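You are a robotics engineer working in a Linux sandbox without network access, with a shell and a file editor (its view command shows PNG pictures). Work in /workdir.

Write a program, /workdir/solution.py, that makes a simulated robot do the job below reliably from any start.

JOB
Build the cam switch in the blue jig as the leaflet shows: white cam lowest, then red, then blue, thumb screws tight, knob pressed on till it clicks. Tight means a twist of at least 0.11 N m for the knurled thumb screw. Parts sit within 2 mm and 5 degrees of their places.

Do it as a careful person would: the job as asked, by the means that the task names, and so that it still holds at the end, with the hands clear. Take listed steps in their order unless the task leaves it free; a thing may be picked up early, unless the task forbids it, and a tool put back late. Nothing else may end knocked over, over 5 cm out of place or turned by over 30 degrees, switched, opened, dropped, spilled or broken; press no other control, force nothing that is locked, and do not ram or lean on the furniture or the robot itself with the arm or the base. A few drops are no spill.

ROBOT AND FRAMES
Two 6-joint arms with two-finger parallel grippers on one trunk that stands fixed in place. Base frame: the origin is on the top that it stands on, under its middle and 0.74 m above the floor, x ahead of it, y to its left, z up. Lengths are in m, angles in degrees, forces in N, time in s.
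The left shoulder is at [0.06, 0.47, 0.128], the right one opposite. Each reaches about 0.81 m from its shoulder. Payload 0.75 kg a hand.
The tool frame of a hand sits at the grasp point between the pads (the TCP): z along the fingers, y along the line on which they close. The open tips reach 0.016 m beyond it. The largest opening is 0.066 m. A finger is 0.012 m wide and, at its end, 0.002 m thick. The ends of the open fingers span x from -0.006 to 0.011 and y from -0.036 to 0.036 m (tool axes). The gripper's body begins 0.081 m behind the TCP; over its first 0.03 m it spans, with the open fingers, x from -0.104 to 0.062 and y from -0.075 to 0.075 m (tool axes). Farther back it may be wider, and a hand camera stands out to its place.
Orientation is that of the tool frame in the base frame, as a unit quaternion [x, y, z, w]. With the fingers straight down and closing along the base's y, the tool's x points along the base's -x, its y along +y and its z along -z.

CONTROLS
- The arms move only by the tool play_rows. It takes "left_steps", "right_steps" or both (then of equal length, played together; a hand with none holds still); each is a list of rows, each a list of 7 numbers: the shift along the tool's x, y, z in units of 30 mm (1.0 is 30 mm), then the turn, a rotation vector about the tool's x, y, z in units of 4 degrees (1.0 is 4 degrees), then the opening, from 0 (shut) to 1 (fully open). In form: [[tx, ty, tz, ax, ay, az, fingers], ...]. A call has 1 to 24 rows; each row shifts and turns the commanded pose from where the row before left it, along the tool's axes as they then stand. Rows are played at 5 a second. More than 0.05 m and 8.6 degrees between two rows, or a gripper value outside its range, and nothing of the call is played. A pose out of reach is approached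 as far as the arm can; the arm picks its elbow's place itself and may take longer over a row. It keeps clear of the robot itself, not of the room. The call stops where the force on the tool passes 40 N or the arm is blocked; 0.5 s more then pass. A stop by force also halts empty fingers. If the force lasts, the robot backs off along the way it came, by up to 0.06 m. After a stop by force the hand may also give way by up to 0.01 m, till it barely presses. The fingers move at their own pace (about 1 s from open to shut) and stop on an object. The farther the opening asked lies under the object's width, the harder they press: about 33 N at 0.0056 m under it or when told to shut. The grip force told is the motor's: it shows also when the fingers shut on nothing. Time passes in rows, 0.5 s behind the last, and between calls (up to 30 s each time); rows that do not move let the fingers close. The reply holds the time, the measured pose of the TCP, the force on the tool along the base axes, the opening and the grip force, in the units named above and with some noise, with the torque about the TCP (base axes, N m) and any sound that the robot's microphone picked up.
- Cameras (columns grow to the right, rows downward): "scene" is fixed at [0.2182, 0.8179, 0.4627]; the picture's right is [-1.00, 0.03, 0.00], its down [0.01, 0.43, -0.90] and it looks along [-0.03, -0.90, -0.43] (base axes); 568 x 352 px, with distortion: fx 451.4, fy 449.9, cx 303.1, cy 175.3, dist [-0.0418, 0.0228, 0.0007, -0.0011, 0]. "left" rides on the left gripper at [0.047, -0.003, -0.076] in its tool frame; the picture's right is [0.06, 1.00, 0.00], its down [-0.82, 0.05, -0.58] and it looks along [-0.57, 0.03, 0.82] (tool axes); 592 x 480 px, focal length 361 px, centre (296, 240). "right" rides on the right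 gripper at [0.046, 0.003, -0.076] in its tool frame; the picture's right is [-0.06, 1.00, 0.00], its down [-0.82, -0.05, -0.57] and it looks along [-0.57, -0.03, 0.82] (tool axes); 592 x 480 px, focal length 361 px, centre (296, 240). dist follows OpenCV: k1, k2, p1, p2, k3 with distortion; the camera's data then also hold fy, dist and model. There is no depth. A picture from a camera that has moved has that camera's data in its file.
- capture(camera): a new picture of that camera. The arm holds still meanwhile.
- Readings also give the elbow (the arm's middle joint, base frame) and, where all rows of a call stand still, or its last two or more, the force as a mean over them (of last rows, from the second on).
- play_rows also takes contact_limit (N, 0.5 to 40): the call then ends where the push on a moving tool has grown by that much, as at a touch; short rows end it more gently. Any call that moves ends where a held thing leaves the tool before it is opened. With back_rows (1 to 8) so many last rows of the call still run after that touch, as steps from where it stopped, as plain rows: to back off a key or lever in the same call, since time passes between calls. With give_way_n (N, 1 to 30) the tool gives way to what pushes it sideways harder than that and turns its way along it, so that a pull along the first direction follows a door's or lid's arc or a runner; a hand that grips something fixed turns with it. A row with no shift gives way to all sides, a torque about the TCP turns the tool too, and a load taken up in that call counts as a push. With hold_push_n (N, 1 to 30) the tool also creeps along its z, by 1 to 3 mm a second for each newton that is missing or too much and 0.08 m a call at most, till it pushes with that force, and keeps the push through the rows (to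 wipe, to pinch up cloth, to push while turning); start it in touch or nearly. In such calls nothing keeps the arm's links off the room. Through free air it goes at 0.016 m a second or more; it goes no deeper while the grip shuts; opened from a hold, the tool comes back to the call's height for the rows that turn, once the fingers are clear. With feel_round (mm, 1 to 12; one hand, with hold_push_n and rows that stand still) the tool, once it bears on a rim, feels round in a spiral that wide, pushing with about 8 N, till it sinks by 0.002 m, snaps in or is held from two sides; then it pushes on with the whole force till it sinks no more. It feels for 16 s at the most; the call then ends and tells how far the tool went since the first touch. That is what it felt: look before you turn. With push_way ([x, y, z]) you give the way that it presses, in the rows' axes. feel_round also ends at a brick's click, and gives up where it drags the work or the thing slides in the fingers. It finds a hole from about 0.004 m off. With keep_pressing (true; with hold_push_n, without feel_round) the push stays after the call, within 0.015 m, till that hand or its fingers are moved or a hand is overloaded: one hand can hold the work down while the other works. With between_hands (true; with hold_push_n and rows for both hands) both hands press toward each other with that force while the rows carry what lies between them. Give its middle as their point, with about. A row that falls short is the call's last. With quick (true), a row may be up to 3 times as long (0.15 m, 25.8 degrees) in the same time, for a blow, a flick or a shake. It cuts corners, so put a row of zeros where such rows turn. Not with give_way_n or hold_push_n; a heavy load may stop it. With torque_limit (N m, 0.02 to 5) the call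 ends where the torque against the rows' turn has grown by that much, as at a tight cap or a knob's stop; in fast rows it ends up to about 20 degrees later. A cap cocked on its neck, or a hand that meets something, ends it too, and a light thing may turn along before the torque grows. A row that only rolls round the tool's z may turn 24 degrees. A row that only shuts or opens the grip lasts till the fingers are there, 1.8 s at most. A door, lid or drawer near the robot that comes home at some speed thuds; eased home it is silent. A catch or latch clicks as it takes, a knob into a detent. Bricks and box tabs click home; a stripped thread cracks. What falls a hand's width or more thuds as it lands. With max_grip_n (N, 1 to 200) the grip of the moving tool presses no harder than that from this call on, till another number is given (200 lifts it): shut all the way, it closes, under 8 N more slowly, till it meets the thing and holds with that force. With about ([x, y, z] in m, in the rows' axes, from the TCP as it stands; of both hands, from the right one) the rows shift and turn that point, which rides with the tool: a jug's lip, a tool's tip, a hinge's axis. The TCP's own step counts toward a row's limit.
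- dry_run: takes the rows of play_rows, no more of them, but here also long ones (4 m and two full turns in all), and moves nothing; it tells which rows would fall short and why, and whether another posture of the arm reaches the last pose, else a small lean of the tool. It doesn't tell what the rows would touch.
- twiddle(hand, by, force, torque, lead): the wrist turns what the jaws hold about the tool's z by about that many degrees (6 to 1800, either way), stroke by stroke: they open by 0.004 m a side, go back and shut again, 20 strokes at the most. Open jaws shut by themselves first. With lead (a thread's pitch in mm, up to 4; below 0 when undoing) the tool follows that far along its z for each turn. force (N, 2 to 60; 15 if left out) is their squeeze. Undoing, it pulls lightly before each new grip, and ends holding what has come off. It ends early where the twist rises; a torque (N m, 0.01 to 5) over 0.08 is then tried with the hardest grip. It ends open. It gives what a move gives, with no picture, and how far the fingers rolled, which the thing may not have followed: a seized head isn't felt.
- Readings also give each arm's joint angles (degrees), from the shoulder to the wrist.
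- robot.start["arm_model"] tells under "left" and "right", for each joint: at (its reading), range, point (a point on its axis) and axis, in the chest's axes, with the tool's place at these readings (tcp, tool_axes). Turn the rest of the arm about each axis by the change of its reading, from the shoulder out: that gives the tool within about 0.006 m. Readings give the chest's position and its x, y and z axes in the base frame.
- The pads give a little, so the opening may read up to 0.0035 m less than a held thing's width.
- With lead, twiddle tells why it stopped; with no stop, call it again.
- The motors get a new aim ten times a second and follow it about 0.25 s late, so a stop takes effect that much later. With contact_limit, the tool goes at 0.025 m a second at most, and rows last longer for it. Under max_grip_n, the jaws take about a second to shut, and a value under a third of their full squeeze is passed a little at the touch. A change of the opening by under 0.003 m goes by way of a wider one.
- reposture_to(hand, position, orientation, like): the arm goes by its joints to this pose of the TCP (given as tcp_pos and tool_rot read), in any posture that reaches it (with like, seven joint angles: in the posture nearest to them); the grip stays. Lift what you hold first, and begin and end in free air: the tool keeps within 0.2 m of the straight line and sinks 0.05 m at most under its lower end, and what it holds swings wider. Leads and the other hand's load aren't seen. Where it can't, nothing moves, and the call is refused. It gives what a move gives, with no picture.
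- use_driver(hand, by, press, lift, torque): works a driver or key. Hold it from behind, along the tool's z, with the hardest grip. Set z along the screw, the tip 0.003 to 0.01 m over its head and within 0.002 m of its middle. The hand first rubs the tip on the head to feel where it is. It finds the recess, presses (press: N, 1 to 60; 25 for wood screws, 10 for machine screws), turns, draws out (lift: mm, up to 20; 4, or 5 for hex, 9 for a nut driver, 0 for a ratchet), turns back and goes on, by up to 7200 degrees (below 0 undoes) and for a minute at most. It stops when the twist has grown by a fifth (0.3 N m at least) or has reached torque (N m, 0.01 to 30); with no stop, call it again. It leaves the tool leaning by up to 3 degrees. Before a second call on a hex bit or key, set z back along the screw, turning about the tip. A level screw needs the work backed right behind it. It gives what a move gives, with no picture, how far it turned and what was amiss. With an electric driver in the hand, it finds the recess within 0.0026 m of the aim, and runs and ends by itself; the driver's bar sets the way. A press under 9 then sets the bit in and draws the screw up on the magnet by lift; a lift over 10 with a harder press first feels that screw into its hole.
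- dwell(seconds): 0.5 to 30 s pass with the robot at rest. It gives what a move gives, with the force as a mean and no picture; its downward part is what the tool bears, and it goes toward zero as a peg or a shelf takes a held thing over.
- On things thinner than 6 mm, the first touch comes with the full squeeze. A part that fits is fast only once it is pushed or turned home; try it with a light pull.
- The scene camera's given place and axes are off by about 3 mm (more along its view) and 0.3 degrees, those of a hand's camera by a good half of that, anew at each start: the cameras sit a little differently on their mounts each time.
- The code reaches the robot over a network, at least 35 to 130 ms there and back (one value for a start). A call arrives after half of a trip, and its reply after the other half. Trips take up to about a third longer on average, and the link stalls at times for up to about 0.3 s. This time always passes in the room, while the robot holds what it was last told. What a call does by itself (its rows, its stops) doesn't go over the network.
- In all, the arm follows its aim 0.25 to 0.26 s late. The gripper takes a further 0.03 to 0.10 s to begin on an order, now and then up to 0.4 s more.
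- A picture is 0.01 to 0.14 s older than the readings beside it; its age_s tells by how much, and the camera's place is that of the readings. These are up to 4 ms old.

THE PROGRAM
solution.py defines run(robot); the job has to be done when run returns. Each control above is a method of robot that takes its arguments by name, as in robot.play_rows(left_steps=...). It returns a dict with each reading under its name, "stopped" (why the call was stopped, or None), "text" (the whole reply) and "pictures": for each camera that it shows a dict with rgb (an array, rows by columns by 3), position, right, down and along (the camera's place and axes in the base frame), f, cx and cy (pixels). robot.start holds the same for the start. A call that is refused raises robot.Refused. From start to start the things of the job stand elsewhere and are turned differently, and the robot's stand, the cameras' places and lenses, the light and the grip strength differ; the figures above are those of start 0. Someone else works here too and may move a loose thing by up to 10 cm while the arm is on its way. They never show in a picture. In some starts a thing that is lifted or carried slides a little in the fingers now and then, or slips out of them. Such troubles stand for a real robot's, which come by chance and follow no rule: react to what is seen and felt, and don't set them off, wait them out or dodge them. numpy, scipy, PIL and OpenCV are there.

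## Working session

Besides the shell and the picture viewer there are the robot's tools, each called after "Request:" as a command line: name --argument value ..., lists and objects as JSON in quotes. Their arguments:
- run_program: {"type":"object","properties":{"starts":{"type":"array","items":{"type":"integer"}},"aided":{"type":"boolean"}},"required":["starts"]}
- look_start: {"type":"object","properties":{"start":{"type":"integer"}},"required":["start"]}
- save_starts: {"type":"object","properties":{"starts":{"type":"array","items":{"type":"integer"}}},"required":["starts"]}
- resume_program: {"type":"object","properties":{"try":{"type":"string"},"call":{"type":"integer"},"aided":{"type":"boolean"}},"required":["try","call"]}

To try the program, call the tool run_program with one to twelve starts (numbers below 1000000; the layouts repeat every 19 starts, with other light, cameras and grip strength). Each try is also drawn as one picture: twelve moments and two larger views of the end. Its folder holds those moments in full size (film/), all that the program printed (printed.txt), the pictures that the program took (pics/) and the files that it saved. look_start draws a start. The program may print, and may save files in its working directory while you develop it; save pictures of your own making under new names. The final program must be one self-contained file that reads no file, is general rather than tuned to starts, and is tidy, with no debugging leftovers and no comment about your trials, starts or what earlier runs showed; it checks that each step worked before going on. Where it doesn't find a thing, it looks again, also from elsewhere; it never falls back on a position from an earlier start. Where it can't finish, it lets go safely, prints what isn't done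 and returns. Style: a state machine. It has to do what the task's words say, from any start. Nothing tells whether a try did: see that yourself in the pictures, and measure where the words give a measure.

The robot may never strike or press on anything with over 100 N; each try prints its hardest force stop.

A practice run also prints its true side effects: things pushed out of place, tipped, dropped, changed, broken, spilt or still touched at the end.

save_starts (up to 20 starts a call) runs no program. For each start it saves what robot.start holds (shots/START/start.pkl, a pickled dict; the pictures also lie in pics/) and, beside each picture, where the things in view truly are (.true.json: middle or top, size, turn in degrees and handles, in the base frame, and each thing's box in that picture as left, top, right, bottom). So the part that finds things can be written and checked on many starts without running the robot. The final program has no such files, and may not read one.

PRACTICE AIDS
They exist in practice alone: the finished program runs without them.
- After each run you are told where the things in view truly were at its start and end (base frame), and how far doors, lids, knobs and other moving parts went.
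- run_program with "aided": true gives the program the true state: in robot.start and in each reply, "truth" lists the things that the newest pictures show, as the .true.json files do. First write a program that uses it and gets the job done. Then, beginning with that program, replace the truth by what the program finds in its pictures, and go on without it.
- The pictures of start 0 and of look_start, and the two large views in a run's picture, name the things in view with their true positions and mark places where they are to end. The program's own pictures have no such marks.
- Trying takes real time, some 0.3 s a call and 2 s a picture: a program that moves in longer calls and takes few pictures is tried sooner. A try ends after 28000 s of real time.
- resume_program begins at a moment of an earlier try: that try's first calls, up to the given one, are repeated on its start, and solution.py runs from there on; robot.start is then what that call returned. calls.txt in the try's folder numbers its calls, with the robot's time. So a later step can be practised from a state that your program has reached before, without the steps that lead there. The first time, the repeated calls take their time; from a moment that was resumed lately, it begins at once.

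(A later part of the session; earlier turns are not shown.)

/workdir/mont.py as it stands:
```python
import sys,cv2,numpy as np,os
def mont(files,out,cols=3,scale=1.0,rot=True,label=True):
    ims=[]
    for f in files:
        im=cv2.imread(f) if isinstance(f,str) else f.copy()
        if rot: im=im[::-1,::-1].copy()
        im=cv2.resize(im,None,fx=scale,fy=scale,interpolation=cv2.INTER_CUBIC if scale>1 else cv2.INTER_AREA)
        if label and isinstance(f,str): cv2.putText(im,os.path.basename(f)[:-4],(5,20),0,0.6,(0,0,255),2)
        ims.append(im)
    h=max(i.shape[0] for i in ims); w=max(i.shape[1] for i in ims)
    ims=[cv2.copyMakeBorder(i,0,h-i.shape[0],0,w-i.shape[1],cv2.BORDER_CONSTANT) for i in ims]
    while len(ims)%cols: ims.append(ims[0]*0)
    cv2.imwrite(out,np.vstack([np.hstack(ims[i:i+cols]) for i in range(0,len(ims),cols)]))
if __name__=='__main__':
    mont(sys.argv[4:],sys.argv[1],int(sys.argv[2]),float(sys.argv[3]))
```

```bash
cd /workdir; cat src/geom.py src/kin.py
```

```text
import cv2
import numpy as np
from scipy.spatial.transform import Rotation

# ---------------------------------------------------------------- poses (mm, 4 x 4)


def pose(position=(0, 0, 0), rotation=None):
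    matrix = np.eye(4)
    matrix[:3, 3] = position
    if rotation is not None:
        matrix[:3, :3] = rotation
    return matrix


def rotation_of(vector):
    return cv2.Rodrigues(np.asarray(vector, float))[0]


def vector_of(rotation):
    return Rotation.from_matrix(rotation).as_rotvec()


def upright(position, yaw=0.0):
    return pose(position, rotation_of((0, 0, yaw)))


def inverse(matrix):
    back = matrix[:3, :3].T
    return pose(-back @ matrix[:3, 3], back)


def carry(matrix, points):
    return np.asarray(points, float) @ matrix[:3, :3].T + matrix[:3, 3]


def nudged(matrix, step):
    """The pose shifted and turned along its own axes."""
    return matrix @ pose(step[:3], rotation_of(step[3:]))


def gap(start, end):
    """The shift and turn from one pose to another, along the first one's axes."""
    between = inverse(start) @ end
    return np.r_[between[:3, 3], vector_of(between[:3, :3])]


def yaw_of(matrix):
    return np.arctan2(matrix[1, 0], matrix[0, 0])


def wrap(angle, period=2 * np.pi):
    return (angle + period / 2) % period - period / 2


def unit(vectors):
    return vectors / np.maximum(np.linalg.norm(vectors, axis=-1, keepdims=True), 1e-12)


# ---------------------------------------------------------------- shapes


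def box(half_x, half_y, cut=0.0):
    """A rectangle's outline; its corners may be cut, each by its own length."""
    corners = []
    for k, (sx, sy) in enumerate(((1, 1), (-1, 1), (-1, -1), (1, -1))):
        length = np.broadcast_to(cut, 4)[k]
        ends = [(sx * half_x, sy * (half_y - length)), (sx * (half_x - length), sy * half_y)]
        corners += ends[::sx * sy] if length else ends[:1]
    return np.array(corners, float)


def oval(a, b=None, turn=0.0):
    angles = np.arange(24) * np.pi / 12
    points = np.c_[a * np.cos(angles), (b or a) * np.sin(angles)]
    return points @ rotation_of((0, 0, np.radians(turn)))[:2, :2].T


class Block:
    """An outline swept through levels of (height, inset): a solid, a hole or, with one level, a mark."""

    def __init__(self, outline, levels, at=(0, 0), hole=False, faint=(), core=None):
        along = unit(np.roll(outline, -1, 0) - outline)
        inward = np.c_[-along[:, 1], along[:, 0]]
        before = np.roll(inward, 1, 0)
        mitre = (inward + before) / (1 + (inward * before).sum(1))[:, None]
        self.rings = np.array([np.c_[outline + at + inset * mitre, np.full(len(outline), z)] for z, inset in levels])
        self.hole, self.faint, self.round = hole, faint, len(outline) >= 24
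        rise = self.rings[1:] - self.rings[:-1]
        self.normals = unit(np.cross(np.c_[along, np.zeros(len(along))], rise))
        self.core = core

    def edges(self):
        """Rows of start, end, the two faces' normals, and whether it shows only as an outline."""
        up = np.tile([0.0, 0.0, 1.0], (self.rings.shape[1], 1))
        walls = list(-self.normals if self.hole else self.normals)
        faces = [up] + walls + [up] if self.hole or not walls else [-up] + walls + [up]
        rows = []
        for k, ring in enumerate(self.rings):
            if k not in self.faint:
                rows.append(np.c_[ring, np.roll(ring, -1, 0), faces[k], faces[k + 1], np.zeros(len(ring))])
        for k, wall in enumerate(walls):
            if self.rings[k + 1, 0, 2] - self.rings[k, 0, 2] > 2.5 and not (self.hole and self.round):
                rows.append(np.c_[self.rings[k], self.rings[k + 1], wall, np.roll(wall, 1, 0),
                                  np.full(len(wall), self.round)])
        return np.vstack(rows) if rows else np.zeros((0, 13))

    def volumes(self):
        """Convex pieces, each as the planes that bound it."""
        if self.core is not None:
            return self.core.volumes()

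        def piece(first, last):
            normals = self.normals[first:last].reshape(-1, 3)
            offsets = (normals * self.rings[first:last].reshape(-1, 3)).sum(1)
            caps = [[0, 0, -1, -self.rings[first, 0, 2]], [0, 0, 1, self.rings[last, 0, 2]]]
            return np.vstack([np.c_[normals, offsets], caps])

        count = len(self.normals)
        return [piece(k, k + 1) for k in range(count)] if self.hole else [piece(0, count)][:count]


def passage(planes, origins, rays, margin):
    """Where along each ray a convex piece begins and ends."""
    slope = rays @ planes[:, :3].T
    room = planes[:, 3] + margin - origins @ planes[:, :3].T
    slope[np.abs(slope) < 1e-9] = 1e-9
    cut = room / slope
    return np.where(slope < 0, cut, 0.0).max(1), np.where(slope > 0, cut, 1.0).min(1)


class Shape:
    """A part's blocks, with points along its edges."""

    def __init__(self, blocks, spacing=1.5, counts=None):
        self.solids = [v for b in blocks if not b.hole for v in b.volumes()]
        self.holes = [v for b in blocks if b.hole for v in b.volumes()]
        corners = np.vstack([b.rings.reshape(-1, 3) for b in blocks])
        self.low, self.high = corners.min(0), corners.max(0)
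        self.bounds = np.c_[np.vstack([np.eye(3), -np.eye(3)]), np.r_[self.high, -self.low]]
        edges = np.vstack([b.edges() for b in blocks])
        lengths = np.linalg.norm(edges[:, 3:6] - edges[:, :3], axis=1)
        self.counts = np.maximum(1, np.round(lengths / spacing)).astype(int) if counts is None else counts
        share = np.concatenate([(np.arange(n) + 0.5) / n for n in self.counts])[:, None]
        rows = np.repeat(edges, self.counts, 0)
        self.points = rows[:, :3] * (1 - share) + rows[:, 3:6] * share
        self.tangents = unit(rows[:, 3:6] - rows[:, :3])
        self.weights = np.repeat(np.minimum(1, lengths / self.counts / spacing), self.counts)
        self.faces = rows[:, 6:12].reshape(-1, 2, 3)
        self.limb = rows[:, 12] > 0

    def hides(self, points, eye):
        """Which points it hides from the eye (both in its own frame)."""
        hidden = np.zeros(len(points), bool)
        begin, end = passage(self.bounds, points, eye - points, 0.0)
        near = np.flatnonzero(begin < end)
        origins, rays = points[near], eye - points[near]
        voids = [passage(planes, origins, rays, 0.08) for planes in self.holes]
        for planes in self.solids:
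            begin, end = passage(planes, origins, rays, -0.04)
            for _ in range(3):
                for first, last in voids:
                    begin = np.where((first <= begin) & (last > begin), last, begin)
            hidden[near[begin < end]] = True
        return hidden

    def facing(self, eye):
        """The numbers of the edge points that show toward the eye."""
        cosines = np.einsum('nkj,nj->nk', self.faces, unit(eye - self.points))
        front = np.flatnonzero(np.where(self.limb, cosines.prod(1) < 0, cosines.max(1) > 0.03))
        return front[~self.hides(self.points[front], eye)]

# ---------------------------------------------------------------- arm geometry

UPPER_ARM, UPPER_ARM_BEND, FOREARM, HAND = 305.85, np.arctan2(59.55, 300), 300.0, 199.8
JOINT_LOW = np.radians([-172, -100, 14, -172, 8, -172])
JOINT_HIGH = np.radians([172, 68, 175, 172, 123, 172])
X, Y, Z = np.eye(3)


def hanging(position, heading):
    """The tool with its fingers down and its camera looking toward the heading."""
    return pose(position, rotation_of(Z * heading) @ np.diag([-1.0, 1.0, -1.0]))


def links(shoulder, joints):
    """The tool's pose, and each joint's point and axis."""
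    waist = rotation_of(Z * joints[0])
    elbow = shoulder + waist @ rotation_of(Y * (joints[1] + UPPER_ARM_BEND)) @ Z * UPPER_ARM
    forearm = waist @ rotation_of(Y * (joints[1] + joints[2]))
    wrist = elbow + forearm @ Z * FOREARM
    rolled = forearm @ rotation_of(Z * joints[3])
    tool = rolled @ rotation_of(Y * joints[4]) @ rotation_of(Z * joints[5])
    points = np.array([shoulder, shoulder, elbow, wrist, wrist, wrist])
    axes = np.array([Z, waist @ Y, waist @ Y, forearm @ Z, rolled @ Y, tool @ Z])
    return pose(wrist + tool @ Z * HAND, tool), points, axes


def joints_for(shoulder, tool):
    """The joint angles that give this pose with the elbow up, or None beyond the arm's length."""
    wrist = tool[:3, 3] - tool[:3, 2] * HAND - shoulder
    cosine = (wrist @ wrist - UPPER_ARM ** 2 - FOREARM ** 2) / (2 * UPPER_ARM * FOREARM)
    if abs(cosine) > 1:
        return None
    bend = np.arccos(cosine)
    waist = np.arctan2(wrist[1], wrist[0])
    lean = np.arctan2(np.hypot(*wrist[:2]), wrist[2]) - np.arctan2(FOREARM * np.sin(bend), UPPER_ARM + FOREARM * cosine)
    rest = (rotation_of(Z * waist) @ rotation_of(Y * (lean + bend))).T @ tool[:3, :3]
    return np.array([waist, lean - UPPER_ARM_BEND, bend + UPPER_ARM_BEND, np.arctan2(rest[1, 2], rest[0, 2]),
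                     np.arccos(np.clip(rest[2, 2], -1, 1)), np.arctan2(rest[2, 1], -rest[2, 0])])
```

```bash
cd /workdir; cat src/track.py src/parts.py
```

```text
# ---------------------------------------------------------------- pictures


class Picture:
    """One camera picture; poses given to it are in the camera's frame."""

    def __init__(self, data):
        self.rgb = np.ascontiguousarray(data['rgb'][..., :3])
        self.tone = cv2.GaussianBlur(self.rgb.astype(np.float32), (0, 0), 0.5)
        self.focal = float(data['f'])
        self.centre = np.array([data['cx'], data['cy']], float) - 0.5
        self.size = np.array(self.rgb.shape[1::-1])
        axes = np.array([data['right'], data['down'], data['along']], float).T
        self.told = pose(1000 * np.array(data['position'], float), Rotation.from_matrix(axes).as_matrix())
        self.free = np.ones(self.rgb.shape[:2], bool)

    def project(self, points):
        return self.centre + self.focal * points[..., :2] / np.maximum(points[..., 2:], 1.0)

    def rays(self, pixels):
        flat = (np.asarray(pixels, float) - self.centre) / self.focal
        return np.concatenate([flat, np.ones(flat.shape[:-1] + (1,))], -1)

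    def shows(self, pixels, border=3):
        inside = ((pixels >= border) & (pixels < self.size - border - 1)).all(-1)
        index = np.clip(np.round(pixels), 0, self.size - 1).astype(int)
        return inside & self.free[index[..., 1], index[..., 0]]

    def sample(self, image, pixels):
        grid = np.ascontiguousarray(pixels.reshape(len(pixels), -1, 2), np.float32)
        values = cv2.remap(image, grid, None, cv2.INTER_LINEAR, borderMode=cv2.BORDER_REPLICATE)
        return values.reshape(pixels.shape[:-1] + image.shape[2:])

    def crossings(self, pixels, normals, reach):
        """Offsets and strengths of the changes of colour along each normal."""
        steps = np.arange(-reach - 1.5, reach + 1.6, 0.5)
        sideways = normals[:, ::-1] * (-1, 1)
        grid = (pixels[:, None, None] + steps[:, None, None] * normals[:, None, None]
                + np.array([-1.2, 0, 1.2])[:, None] * sideways[:, None, None])
        profile = self.sample(self.tone, grid).mean(2)
        slope = np.sqrt(((profile[:, 3:] - profile[:, :-3]) ** 2).mean(2)) / 1.5
        left, middle, right = slope[:, :-2], slope[:, 1:-1], slope[:, 2:]
        gain = 8 / np.sqrt(profile[:, 2:-3].mean(2) + 8)
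        peak = (middle >= left) & (middle > right) & (middle * gain > 1.5)
        offsets = steps[1:-4] + 0.75 + 0.25 * (left - right) / np.minimum(left - 2 * middle + right, -1e-6) * peak
        strengths = np.where(peak, middle * gain, 0.0)
        best = np.argsort(-strengths, 1)[:, :4]
        return np.take_along_axis(offsets, best, 1), np.take_along_axis(strengths, best, 1)


def visible_edges(picture, members, place, blockers=()):
    """Points, tangents and weights of the edges in view of a group of (shape, pose in the group)."""
    found = []
    placed = [(shape, place @ own) for shape, own in members]
    for (shape, own), (_, seen) in zip(members, placed):
        index = shape.facing(inverse(seen)[:3, 3])
        points = carry(seen, shape.points[index])
        keep = picture.shows(picture.project(points)) & (points[:, 2] > 10)
        index, points = index[keep], points[keep]
        for other, there in placed + list(blockers):
            if there is not seen and len(index):
                back = inverse(there)
                keep = ~other.hides(carry(back, points), back[:3, 3])
                index, points = index[keep], points[keep]
        found.append(np.c_[carry(own, shape.points[index]), shape.tangents[index] @ own[:3, :3].T,
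                           shape.weights[index]])
    found = np.vstack(found)
    return found[:, :3], found[:, 3:6], found[:, 6]


def edge_normals(picture, place, points, tangents):
    pixels = picture.project(carry(place, points))
    along = picture.project(carry(place, points + 0.1 * tangents)) - pixels
    return pixels, unit(along)[:, ::-1] * (-1, 1)


def edge_jacobian(picture, place, points, normals):
    """How far each edge point moves along its normal for a nudge of the pose."""
    seen = carry(place, points)
    depth = seen[:, 2:]
    pull = np.c_[normals, -(normals * seen[:, :2]).sum(1, keepdims=True) / depth] * picture.focal / depth
    pull = pull @ place[:3, :3]
    return np.c_[pull, np.cross(points, pull)]


class Fit:
    """A pose found in a picture, how sure it is, and the share of the expected edges that were there."""

    def __init__(self, place, information, score, count):
        self.place, self.information, self.score, self.count = place, information, score, count


def fit_edges(picture, members, guess, spread, blockers=(), reaches=(8, 4, 2), start=None):
    """Moves a guessed pose till the group's edges lie on the picture's; spread is how far it may be off."""
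    prior = np.diag(1 / np.square(spread)) if np.ndim(spread) == 1 else spread
    place, information, score = guess if start is None else start, prior, 0.0
    for stage, reach in enumerate(reaches):
        if stage in (0, len(reaches) - 1):
            points, tangents, weights = visible_edges(picture, members, place, blockers)
        if len(points) < 8:
            return Fit(place, prior, 0.0, 0)
        pixels, normals = edge_normals(picture, place, points, tangents)
        offsets, strengths = picture.crossings(pixels, normals, reach)
        clear = strengths / (strengths + 6)
        for width in np.geomspace(reach / 1.5, max(0.5, reach / 4), 5):
            moved = ((picture.project(carry(place, points)) - pixels) * normals).sum(1)
            misses = offsets - moved[:, None]
            liking = clear * np.exp(-0.5 * (misses / width) ** 2)
            total = liking.sum(1)
            miss = (liking * misses).sum(1) / (total + 1e-9)
            trust = weights * total / (total + 0.15) / max(1.0, width) ** 2
            jacobian = edge_jacobian(picture, place, points, normals)
            information = jacobian.T @ (jacobian * trust[:, None]) + prior
            place = nudged(place, np.linalg.solve(information, jacobian.T @ (trust * miss) - prior @ gap(guess, place)))
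        hit = (np.minimum(1, strengths / 5) * np.exp(-0.5 * (misses / 0.8) ** 2)).max(1)
        score = float(hit @ weights / weights.sum())
    return Fit(place, information, score, float(weights.sum()))


def slopes_of(picture):
    """For eight directions, how sharply the colour changes along it, near each pixel."""
    if not hasattr(picture, 'slopes'):
        dx = cv2.Sobel(picture.tone, cv2.CV_32F, 1, 0, scale=1 / 8)
        dy = cv2.Sobel(picture.tone, cv2.CV_32F, 0, 1, scale=1 / 8)
        xx, xy, yy = (dx * dx).mean(2), (dx * dy).mean(2), (dy * dy).mean(2)
        size, direction = np.sqrt(xx + yy), 0.5 * np.arctan2(2 * xy, xx - yy)
        size = np.clip((size * 8 / np.sqrt(picture.tone.mean(2) + 8) - 1) / 5, 0, 1) * picture.free
        picture.slopes = np.array([
            cv2.GaussianBlur(cv2.dilate((size * np.cos(direction - k * np.pi / 8) ** 8).astype(np.float32),
                                        np.ones((3, 3))), (0, 0), 0.8) for k in range(8)])
    return picture.slopes


def slide(picture, members, place, radius, blockers=()):
    """The best shift of a group's edges across the picture: its score and the pose turned about the camera."""
    points, tangents, weights = visible_edges(picture, members, place, blockers)
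    if len(points) < 8:
        return 0.0, place
    some = slice(None, None, max(1, len(points) // 150))
    pixels, normals = edge_normals(picture, place, points[some], tangents[some])
    bins = np.round(np.arctan2(normals[:, 1], normals[:, 0]) * 8 / np.pi).astype(int) % 8
    slopes = np.pad(slopes_of(picture), ((0, 0), (radius, radius), (radius, radius)))
    votes = np.zeros((2 * radius + 1, 2 * radius + 1), np.float32)
    for (u, v), k, weight in zip(np.round(pixels).astype(int), bins, weights[some]):
        votes += weight * slopes[k, v:v + 2 * radius + 1, u:u + 2 * radius + 1]
    shift = np.array(np.unravel_index(votes.argmax(), votes.shape))[::-1] - radius
    before, after = unit(picture.rays([pixels.mean(0), pixels.mean(0) + shift]))
    return votes.max() / weights[some].sum(), pose(rotation=rotation_of(np.cross(before, after))) @ place

# ---------------------------------------------------------------- the parts (mm; z from the underside)

SIDES = (1, -1)
CORNERS = [(a, b) for a in SIDES for b in SIDES]


def slab(top, bottom=0.0):
    """A square layer of the switch with its two screw holes."""
    body = Block(box(29, 29, 3.1), [(bottom, 0.6), (bottom + 0.6, 0), (top - 0.5, 0), (top, 0.5)], faint=(0,))
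    return [body] + [Block(oval(3.15), [(bottom, 0), (top - 1, 0), (top, -1)], (21 * s, 21 * s), hole=True, faint=(0,))
                     for s in SIDES]


def pins(top):
    return [Block(oval(3.75), [(top, 0), (top + 2.9, 0), (top + 5, 1.55)], (21 * s, -21 * s)) for s in SIDES]


def well(radius, top):
    return [Block(oval(radius), [(3, 0), (top - 0.6, 0), (top, -0.6)], hole=True),
            Block(oval(7.85), [(0, 0), (3, 0)], hole=True, faint=(0,))]


def tang(top):
    return Block(box(6, 3.5), [(top - 10.2, 0), (top - 2, 0), (top, 1.2)])


def mark(outline, height, at=(0, 0)):
    return Block(outline, [(height, 0)], at)


def cam(turn):
    return [Block(oval(12.1, 9.9, turn), [(0, 0), (14, 0)]), tang(25)]


def star_outline():
    angles = np.arange(16) * np.pi / 8
    return np.c_[np.cos(angles), np.sin(angles)] * np.tile([13.75, 11.25], 8)[:, None]


SHAPES = {name: Shape(blocks) for name, blocks in {
    'jig': [Block(box(64.1, 42.05, 5), [(0, 0.6), (0.6, 0), (16, 0)], faint=(0,)),
            Block(box(50, 39, 6), [(16, 0), (22, 0)]),
            Block(box(40.45, 29.45, (0, 0, 9.3, 0)), [(16, 0), (20.5, 0), (22, -1.5)], hole=True)]
    + [Block(oval(4.4), [(16, 0), (17.5, 0)], (57.1 * a, 30.1 * b)) for a, b in CORNERS]
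    + [mark(oval(2.05), 22, (45.7 * a, 18.1 * b)) for a, b in CORNERS],
    'foot': [Block(box(40, 29, (1.5, 1.5, 9.1, 1.5)), [(0, 1), (1.2, 0), (6.7, 0)], faint=(0,)),
             Block(box(29, 29, 3.1), [(6.7, 0), (17.5, 0), (18, 0.5)]), mark(oval(10.1), 18), tang(28.3)]
    + slab(18, 6.7)[1:] + pins(18) + [mark(oval(2.75), 8, (34.6 * s, 0)) for s in SIDES],
    'deck': slab(18) + pins(18) + well(12.95, 18)
    + [Block(box(5.3, 12.3), [(3.2, 0), (17.2, 0), (18, -0.8)], (21 * s, 0), hole=True) for s in SIDES],
    'housing': slab(14) + pins(14) + well(15, 14) + [mark(box(0.65, 11), 14, (17.7 * s, 0)) for s in SIDES],
    'plate': slab(9) + [Block(oval(7.5), [(0, 0), (9, 0)], hole=True)]
    + [Block(oval(2.6), [(9, 0), (12.3, 0), (13.8, 1.3)], (14 * s, 0)) for s in SIDES],
    'bridge': [Block(box(5, 12), [(0, 0.5), (0.5, 0), (12.9, 0)], faint=(0,)), mark(box(3.65, 11.5), 13.6)]
    + [mark(oval(2.1), 14, (0, 8.1 * s)) for s in SIDES],
    'white cam': cam(0),
    'red cam': cam(60),
    'blue cam': cam(120),
    'star wheel': [Block(star_outline(), [(0, 0), (10.1, 0)], core=Block(oval(11.25), [(0, 0), (10.1, 0)])),
                   Block(oval(6.95), [(10.1, 0), (28.4, 0), (29.2, 0.8)]), tang(39.2)],
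    'dial ring': [Block(oval(20.5), [(0, 0.6), (0.6, 0), (8.8, 0)], faint=(0,)),
                  Block(oval(7.7), [(0, 0), (8.8, 0)], hole=True)]
    + [mark(box(2.7, 0.6), 8.8, (16.25 * s, 0)) for s in SIDES]
    + [mark(oval(radius), 8.8, (0, 16 * s)) for s in SIDES for radius in (1.8, 2.7)],
    'knob': [Block(oval(12.4), [(0, 0), (11, 0)]), Block(box(6.2, 20, 3.6), [(11.8, 0), (26.2, 0), (27, 0.8)]),
             mark(box(1, 18.6), 27)],
}.items()}


class Fingers:
    """The outline of both fingers in the tool's frame, as the hand's camera sees it."""
    OUTLINE = np.array([(-22.9, 5.85, -42.1), (-1.74, 0, 16.4), (7.97, 0.55, 17.9), (13.54, 15.1, -11.8)])

    def __init__(self, opening):
        self.lines = np.array([(self.OUTLINE + (0, opening / 2, 0)) * (1, s, 1) for s in SIDES])
        pieces = [(a, b, int(np.linalg.norm(b - a))) for line in self.lines for a, b in zip(line, line[1:])]
        self.points = np.vstack([np.linspace(a, b, 2 * n + 1)[1::2] for a, b, n in pieces])
        self.tangents = np.vstack([np.tile(unit(b - a), (n, 1)) for a, b, n in pieces])
        self.weights = np.ones(len(self.points))

    def facing(self, eye):
        return np.arange(len(self.points))

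    def mask(self, picture, place):
        """Marks the pixels that the fingers cover."""
        covered = np.zeros(picture.free.shape, np.uint8)
        for (root, heel, tip, back), side in zip(self.lines, SIDES):
            root, knee = root + (root - heel) * 0.15, back + (back - tip) * 0.68
            corners = [root, heel, tip, knee, knee + (0, 90 * side, 0), root + (0, 130 * side, 0)]
            cv2.fillPoly(covered, [np.round(picture.project(carry(place, corners))).astype(np.int32)], 1)
        picture.free = cv2.dilate(covered, np.ones((7, 7), np.uint8)) == 0
```

```bash
cd /workdir; cat exp/lib1.py dev.py; cat exp/e9.py
```

```text
import pickle
LOG=[]
SH={'left':np.array([60,470,128.]),'right':np.array([60,-470,128.])}
SG={'left':np.array([-1,1,1,-1,1,-1.]),'right':np.ones(6)}
def tool_of(r,h): return pose(1000*np.array(r[h+'_tcp_pos']),Rotation.from_quat(r[h+'_tool_rot']).as_matrix())
def q_of(r,h): return np.radians(np.array(r[h+'_joint angles'])[[0,1,3,4,5,6]])*SG[h]
def between(a,b,step=40,turn=8,n=None):
    rv=vector_of(a[:3,:3].T@b[:3,:3])
    if n is None: n=int(max(1,np.ceil(np.linalg.norm(b[:3,3]-a[:3,3])/step),np.ceil(np.degrees(np.linalg.norm(rv))/turn)))
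    return [pose(a[:3,3]+(b[:3,3]-a[:3,3])*k/n,a[:3,:3]@rotation_of(rv*k/n)) for k in range(1,n+1)]
def rows_of(a,path,g):
    rows=[]
    for b in path:
        s=gap(a,b); rows.append([float(x) for x in (*(s[:3]/30),*(np.degrees(s[3:])/4),g)]); a=b
    return rows
class Bot:
    def __init__(s,robot):
        s.robot=robot; s.r=robot.start; s.g={'left':1.,'right':1.}; s.cmd={h:tool_of(s.r,h) for h in s.g}
        s.mount={h:inverse(tool_of(s.r,h))@Picture(s.r['pictures'][h]).told for h in s.g if h in s.r['pictures']}
    def call(s,name,**k):
        r=getattr(s.robot,name)(**k)
        if 'left_tcp_pos' in r: s.r=r
        LOG.append((name,k,r,{h:c.copy() for h,c in s.cmd.items()})); return r
    def ok(s,h,path):
        r=s.robot.dry_run(**{h+'_steps':rows_of(s.cmd[h],path,s.g[h])}); return r
    def play(s,h,path,g=None,**k):
        if g is not None: s.g[h]=g
        for i in range(0,len(path),24):
            rows=rows_of(s.cmd[h],path[i:i+24],s.g[h]); s.cmd[h]=path[i:i+24][-1]
            r=s.call('play_rows',**{h+'_steps':rows},**k)
            if r['stopped'] or any('reach' in k_ for k_ in r):
                print('STOP',r['stopped'],[r[k_] for k_ in r if 'reach' in k_]); s.cmd[h]=tool_of(r,h); return False
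        return True
    def goto(s,h,T,g=None,step=40,**k): return s.play(h,between(s.cmd[h],T,step),g,**k)
    def snap(s,h): return s.call('capture',camera=h)
    def save(s): pickle.dump(LOG,open('log.pkl','wb'))
    def view(s,h,c,tilt,yaw,dist):
        t=np.radians(tilt); y=np.radians(yaw)+np.arctan2(c[1]-SH[h][1],c[0]-SH[h][0])
        hd=np.array([np.cos(y),np.sin(y),0]); a=hd*np.sin(t)-Z*np.cos(t); up=hd*np.cos(t)+Z*np.sin(t)
        aim=np.array(c)+up*dist*0.18; rt=np.cross(up,a)
        return pose(aim-a*dist,np.array([rt,np.cross(a,rt),a]).T)@inverse(s.mount[h])
def q_fine(r,h):
    q=q_of(r,h); T=tool_of(r,h); P,pts,ax=links(SH[h],q)
    J=np.vstack([np.cross(ax,P[:3,3]-pts).T/0.06,ax.T/8e-4,np.eye(6)/7e-4])
    e=np.r_[(T[:3,3]-P[:3,3])/0.06,vector_of(T[:3,:3]@P[:3,:3].T)/8e-4,np.zeros(6)]
    return q+np.linalg.lstsq(J,e,rcond=None)[0]
import json,os,glob,pickle,sys
for _f in ('geom','kin','track','parts'): exec(open(f'/workdir/src/{_f}.py').read())
exec(open('/workdir/exp/lib1.py').read())
_s=open('/workdir/pmodels.py').read(); exec(_s[_s.index('def loadpic'):])
from mont import mont
np.set_printoptions(linewidth=200,suppress=True,precision=2)
I=np.eye(4)
def fingermask(pic):
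    m=np.zeros((480,592),np.uint8)
    for poly in ([(0,195),(180,138),(196,197),(100,480),(0,480)],[(592,165),(416,138),(403,190),(500,480),(592,480)]):
        cv2.fillPoly(m,[np.array(poly)],1)
    pic.free=m==0
def dq(s): return np.r_[s[:3],np.degrees(s[3:])]
def shots_of(run):
    """(hand, picture, joints, mount, told mount, reading) for each capture of a logged run"""
    L=pickle.load(open(run+'/log.pkl','rb')); st=L[0][2]; out=[]; M={}; MT={}; r=st
    for h in ('left','right'):
        pic=Picture(st['pictures'][h]); MT[h]=inverse(links(SH[h],q_fine(st,h))[0])@pic.told; F=Fingers(st[h+'_gripper_width']*1000)
        _,pl=slide(pic,[(F,I)],inverse(MT[h]),20)
        M[h]=inverse(fit_edges(pic,[(F,I)],inverse(MT[h]),np.array([1.2,1.2,2.2,.002,.002,.002]),start=pl,reaches=(12,8,4,2)).place)
    for name,k,rep,cmd in L[1:]:
        if 'left_tcp_pos' in rep: r=rep
        if name=='capture' and k['camera']!='scene':
            h=k['camera']; pic=Picture(rep['pictures'][h]); Fingers(r[h+'_gripper_width']*1000).mask(pic,inverse(M[h]))
            out.append((h,pic,q_fine(r,h),M[h],MT[h],r,cmd[h]))
    return out
def truth_of(s):
    th={}
    for f in glob.glob(f'/workdir/shots/{s%19}/pics/*.true.json'):
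        for t in json.load(open(f))['things']: th[(t['name'],tuple(t['centre']))]=t
    NM={'switch foot':'foot','contact deck':'deck','contact bridge':'bridge','detent housing':'housing','front plate':'plate','bar knob':'knob','knurled thumb screw':'screw'}
    return [(NM.get(t['name'],t['name']),upright((t['centre'][0]*1000,t['centre'][1]*1000,0),np.radians(t['yaw']))) for t in th.values()]
def run(robot):
    b=Bot(robot); LOG.append(('start',{},robot.start,{h:c.copy() for h,c in b.cmd.items()}))
    base={'left':hanging((330,200,150),-0.9),'right':hanging((330,-200,150),0.9)}
    for h in base:
        b.cmd[h]=base[h]; b.call('reposture_to',hand=h,position=list(base[h][:3,3]/1000),orientation=list(Rotation.from_matrix(base[h][:3,:3]).as_quat()))
    q={h:joints_for(SH[h],base[h]) for h in base}
    for j,st,n in ((0,.06,22),(2,.07,24),(3,.08,20),(4,.08,22),(1,.12,16)):
        for i in range(n):
            k={}
            for h in base:
                q[h][j]+=np.radians(st); T=links(SH[h],q[h])[0]; k[h+'_steps']=rows_of(b.cmd[h],[T],1.0); b.cmd[h]=T
            b.call('play_rows',**k)
    h='right'; b.goto(h,hanging((240,-330,40),0.6),0)
    for z in (25,20,15,10,5,0,-5,-10,-5,0,5,10,15,20,25,30,35): b.goto(h,hanging((240,-330,z),0.6))
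    b.goto(h,hanging((240,-330,80),0.6))
    b.save()
```

```bash
cd /workdir; cat pmodels.py | sed -n '/def loadpic/,$p'; cat mont.py crop.py; cat exp/e7.py; cat shots/3/pics/000_scene.true.json | head -c 3500; ls runs/009_start3 runs/009_start3/pics | head -50
```

```text
def loadpic(f):
    d=json.load(open(f[:-4]+'.json')); d['rgb']=cv2.imread(f)[...,::-1]; return Picture(d)
def overlay(pic,groups,out=480,blockers=(),pad=12,full=False):
    px=[]
    for members,place in groups:
        p,t,w=visible_edges(pic,members,place,blockers); px.append(pic.project(carry(place,p)))
    allp=np.vstack(px) if sum(map(len,px)) else np.array([[0,0],[592,480.]])
    c=(allp.min(0)+allp.max(0))/2; w=(allp.max(0)-allp.min(0)).max()+2*pad
    if full: c=np.array([296,240.]); w=592
    s=-out/w; M=np.array([[s,0,out/2-s*c[0]],[0,s,out/2-s*c[1]]])
    im=cv2.warpAffine(pic.rgb[...,::-1],M,(out,out),flags=cv2.INTER_CUBIC); im=(255*(im/255.)**0.75).astype(np.uint8)
    for k,p in enumerate(px):
        for q in p*s+M[:,2]: cv2.circle(im,(int(q[0]*16),int(q[1]*16)),14,[(255,0,255),(0,255,255),(0,128,255),(255,255,0),(0,0,255)][k%5],-1,cv2.LINE_AA,4)
    return im
import sys,cv2,numpy as np,os
def mont(files,out,cols=3,scale=1.0,rot=True,label=True):
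    ims=[]
    for f in files:
        im=cv2.imread(f) if isinstance(f,str) else f.copy()
        if rot: im=im[::-1,::-1].copy()
        im=cv2.resize(im,None,fx=scale,fy=scale,interpolation=cv2.INTER_CUBIC if scale>1 else cv2.INTER_AREA)
        if label and isinstance(f,str): cv2.putText(im,os.path.basename(f)[:-4],(5,20),0,0.6,(0,0,255),2)
        ims.append(im)
    h=max(i.shape[0] for i in ims); w=max(i.shape[1] for i in ims)
    ims=[cv2.copyMakeBorder(i,0,h-i.shape[0],0,w-i.shape[1],cv2.BORDER_CONSTANT) for i in ims]
    while len(ims)%cols: ims.append(ims[0]*0)
    cv2.imwrite(out,np.vstack([np.hstack(ims[i:i+cols]) for i in range(0,len(ims),cols)]))
if __name__=='__main__':
    mont(sys.argv[4:],sys.argv[1],int(sys.argv[2]),float(sys.argv[3]))
import sys,cv2,numpy as np
from mont import mont
def crop(f,cx,cy,w,out=480,gamma=1.0):
    im=cv2.imread(f)[::-1,::-1]
    s=out/w; M=np.array([[s,0,out/2-s*cx],[0,s,out/2-s*cy]])
    o=cv2.warpAffine(im,M,(out,out),flags=cv2.INTER_CUBIC)
    return (255*(o/255.)**gamma).astype(np.uint8)
def run(robot):
    b=Bot(robot); LOG.append(('start',{},robot.start,{h:c.copy() for h,c in b.cmd.items()}))
    S={'left':1,'right':-1}
    def survey(side,a,r,z,tilt,turn):
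        a=np.radians(a)*-side; T=hanging((60+r*np.cos(a),470*side+r*np.sin(a),z),a-side*np.radians(turn))
        return nudged(T,[0,0,0,0,np.radians(tilt),0])
    def both(goal):
        n=max(len(between(b.cmd[h],goal[h],45)) for h in goal); k={}
        for h in goal:
            path=between(b.cmd[h],goal[h],n=n)+[goal[h]]; k[h+'_steps']=rows_of(b.cmd[h],path,1.0); b.cmd[h]=goal[h]
        r=b.call('play_rows',**k)
        if r['stopped'] or any('reach' in x for x in r):
            print('STOP',r['stopped'],[r[x] for x in r if 'reach' in x])
            for h in goal: b.cmd[h]=tool_of(r,h)
    gx,gy=np.meshgrid(np.arange(40,280,2.),np.arange(-120,120,2.)); G=np.stack([gx,gy,0*gx+18],-1); votes=0*gx
    V=((25,290,190,12,25),(55,370,190,12,0),(85,290,190,12,0),(100,170,190,12,0),(55,200,190,12,10))
    for v in V:
        both({h:survey(S[h],*v) for h in S})
        for h in S:
            pic=Picture(b.snap(h)['pictures'][h]); px=pic.project(carry(inverse(pic.told),G)); c=pic.sample(pic.tone,px)
            votes+=pic.shows(px)&(c[...,2]>c[...,0]*1.35+8)&(c[...,2]>c[...,1]*1.08)
    votes=cv2.GaussianBlur(votes,(0,0),18); i=np.unravel_index(votes.argmax(),votes.shape); c=G[i]*(1,1,0); print('jig',c)
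    for h in S:
        a=np.arctan2(c[1]-SH[h][1],c[0]-SH[h][0]); home=b.cmd[h].copy()
        both({h:hanging(c+(0,0,160),a)})
        b.snap(h)
        for d,turn,t in (((0,0,100),0,0),((0,0,50),0,0),((0,0,110),0.5,0.2),((0,0,110),-0.5,-0.15),((0,0,140),0,0)):
            both({h:nudged(hanging(c+d,a+turn),[0,0,0,t,0,0])}); b.snap(h)
        both({h:home})
    b.save()
{"time_s": 0.0, "things": [{"name": "switch foot", "centre": [0.048, 0.156, 0.014], "size": [0.08, 0.058, 0.028], "yaw": -68.0, "tilt": 0, "foot_top_z": [0.0, 0.028], "box": [252, 230, 288, 255]}, {"name": "contact deck", "centre": [0.15, 0.199, 0.012], "size": [0.058, 0.058, 0.023], "yaw": -97.0, "tilt": 0, "foot_top_z": [0.0, 0.023], "box": [218, 221, 248, 243]}, {"name": "white cam", "centre": [-0.008, -0.083, 0.013], "size": [0.024, 0.02, 0.025], "yaw": -102.0, "tilt": 0, "foot_top_z": [0.0, 0.025], "box": [347, 211, 356, 222]}, {"name": "contact bridge", "centre": [0.259, -0.071, 0.007], "size": [0.01, 0.024, 0.014], "yaw": -121.0, "tilt": 0, "foot_top_z": [0.0, 0.014], "box": [283, 182, 288, 190]}, {"name": "contact deck", "centre": [0.128, 0.306, 0.012], "size": [0.058, 0.058, 0.023], "yaw": -66.0, "tilt": 0, "foot_top_z": [0.0, 0.023], "box": [184, 240, 218, 263]}, {"name": "red cam", "centre": [0.121, -0.033, 0.013], "size": [0.02, 0.022, 0.025], "yaw": -97.0, "tilt": 0, "foot_top_z": [0.0, 0.025], "box": [303, 200, 310, 211]}, {"name": "contact bridge", "centre": [0.169, -0.084, 0.007], "size": [0.01, 0.024, 0.014], "yaw": -119.0, "tilt": 0, "foot_top_z": [0.0, 0.014], "box": [306, 191, 311, 199]}, {"name": "contact deck", "centre": [0.251, 0.122, 0.012], "size": [0.058, 0.058, 0.023], "yaw": -50.0, "tilt": 0, "foot_top_z": [0.0, 0.023], "box": [222, 199, 248, 216]}, {"name": "blue cam", "centre":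 [-0.018, -0.13, 0.013], "size": [0.02, 0.022, 0.025], "yaw": -36.0, "tilt": 0, "foot_top_z": [0.0, 0.025], "box": [362, 206, 370, 218]}, {"name": "detent housing", "centre": [0.036, 0.286, 0.01], "size": [0.058, 0.058, 0.019], "yaw": -73.0, "tilt": 0, "foot_top_z": [0.0, 0.019], "box": [212, 254, 246, 279]}, {"name": "star wheel", "centre": [0.05, -0.28, 0.02], "size": [0.027, 0.027, 0.039], "yaw": -54.0, "tilt": 0, "foot_top_z": [0.0, 0.039], "box": [377, 178, 386, 192]}, {"name": "front plate", "centre": [0.237, 0.262, 0.007], "size": [0.058, 0.058, 0.014], "yaw": -96.0, "tilt": 0, "foot_top_z": [0.0, 0.014], "box": [180, 219, 209, 238]}, {"name": "dial ring", "centre": [0.207, -0.31, 0.005], "size": [0.041, 0.041, 0.009], "yaw": -79.0, "tilt": 0, "foot_top_z": [0.0, 0.009], "box": [345, 166, 357, 174]}, {"name": "knurled thumb screw", "centre": [0.251, -0.121, 0.054], "size": [0.016, 0.016, 0.102], "yaw": -90.0, "tilt": 2, "foot_top_z": [0.003, 0.105], "box": [296, 152, 301, 171]}, {"name": "knurled thumb screw", "centre": [0.251, -0.169, 0.054], "size": [0.016, 0.016, 0.102], "yaw": -90.0, "tilt": 2, "foot_top_z": [0.003, 0.105], "box": [307, 149, 313, 167]}, {"name": "bar knob", "centre": [0.308, -0.278, 0.014], "size": [0.025, 0.04, 0.027], "yaw": -57.0, "tilt": 0, "foot_top_z": [0.0, 0.027], "box": [317, 156, 328, 166]}]}runs/009_start3:
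calls.txt
film
film.png
log.pkl
pics
printed.txt
solution.py

runs/009_start3/pics:
000_left.json
000_left.png
000_right.json
000_right.png
000_scene.json
000_scene.png
002_left.json
002_left.png
003_right.json
003_right.png
005_left.json
005_left.png
006_right.json
006_right.png
009_left.json
009_left.png
010_right.json
010_right.png
012_left.json
012_left.png
013_right.json
013_right.png
015_left.json
015_left.png
016_right.json
016_right.png
019_left.json
019_left.png
021_left.json
021_left.png
023_left.json
023_left.png
025_left.json
025_left.png
028_left.json
028_left.png
030_left.json
030_left.png
034_right.json
034_right.png
```

View /workdir/start0/pics/000_scene.png

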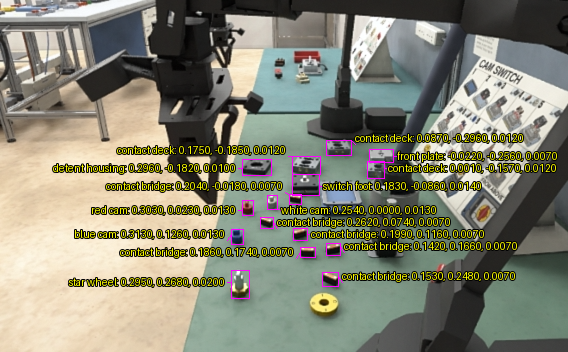

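```bash
cd /workdir; P=runs/009_start3/pics; python mont.py v/a.png 4 0.75 $P/002_left.png $P/005_left.png $P/009_left.png $P/012_left.png $P/015_left.png $P/019_left.png $P/003_right.png $P/006_right.png $P/010_right.png $P/013_right.png $P/016_right.png $P/034_right.png; ls v | head -80; ls pics | head
```

```text
a.png
a_left.png
a_right.png
b.png
scenes0.png
scenes1.png
```

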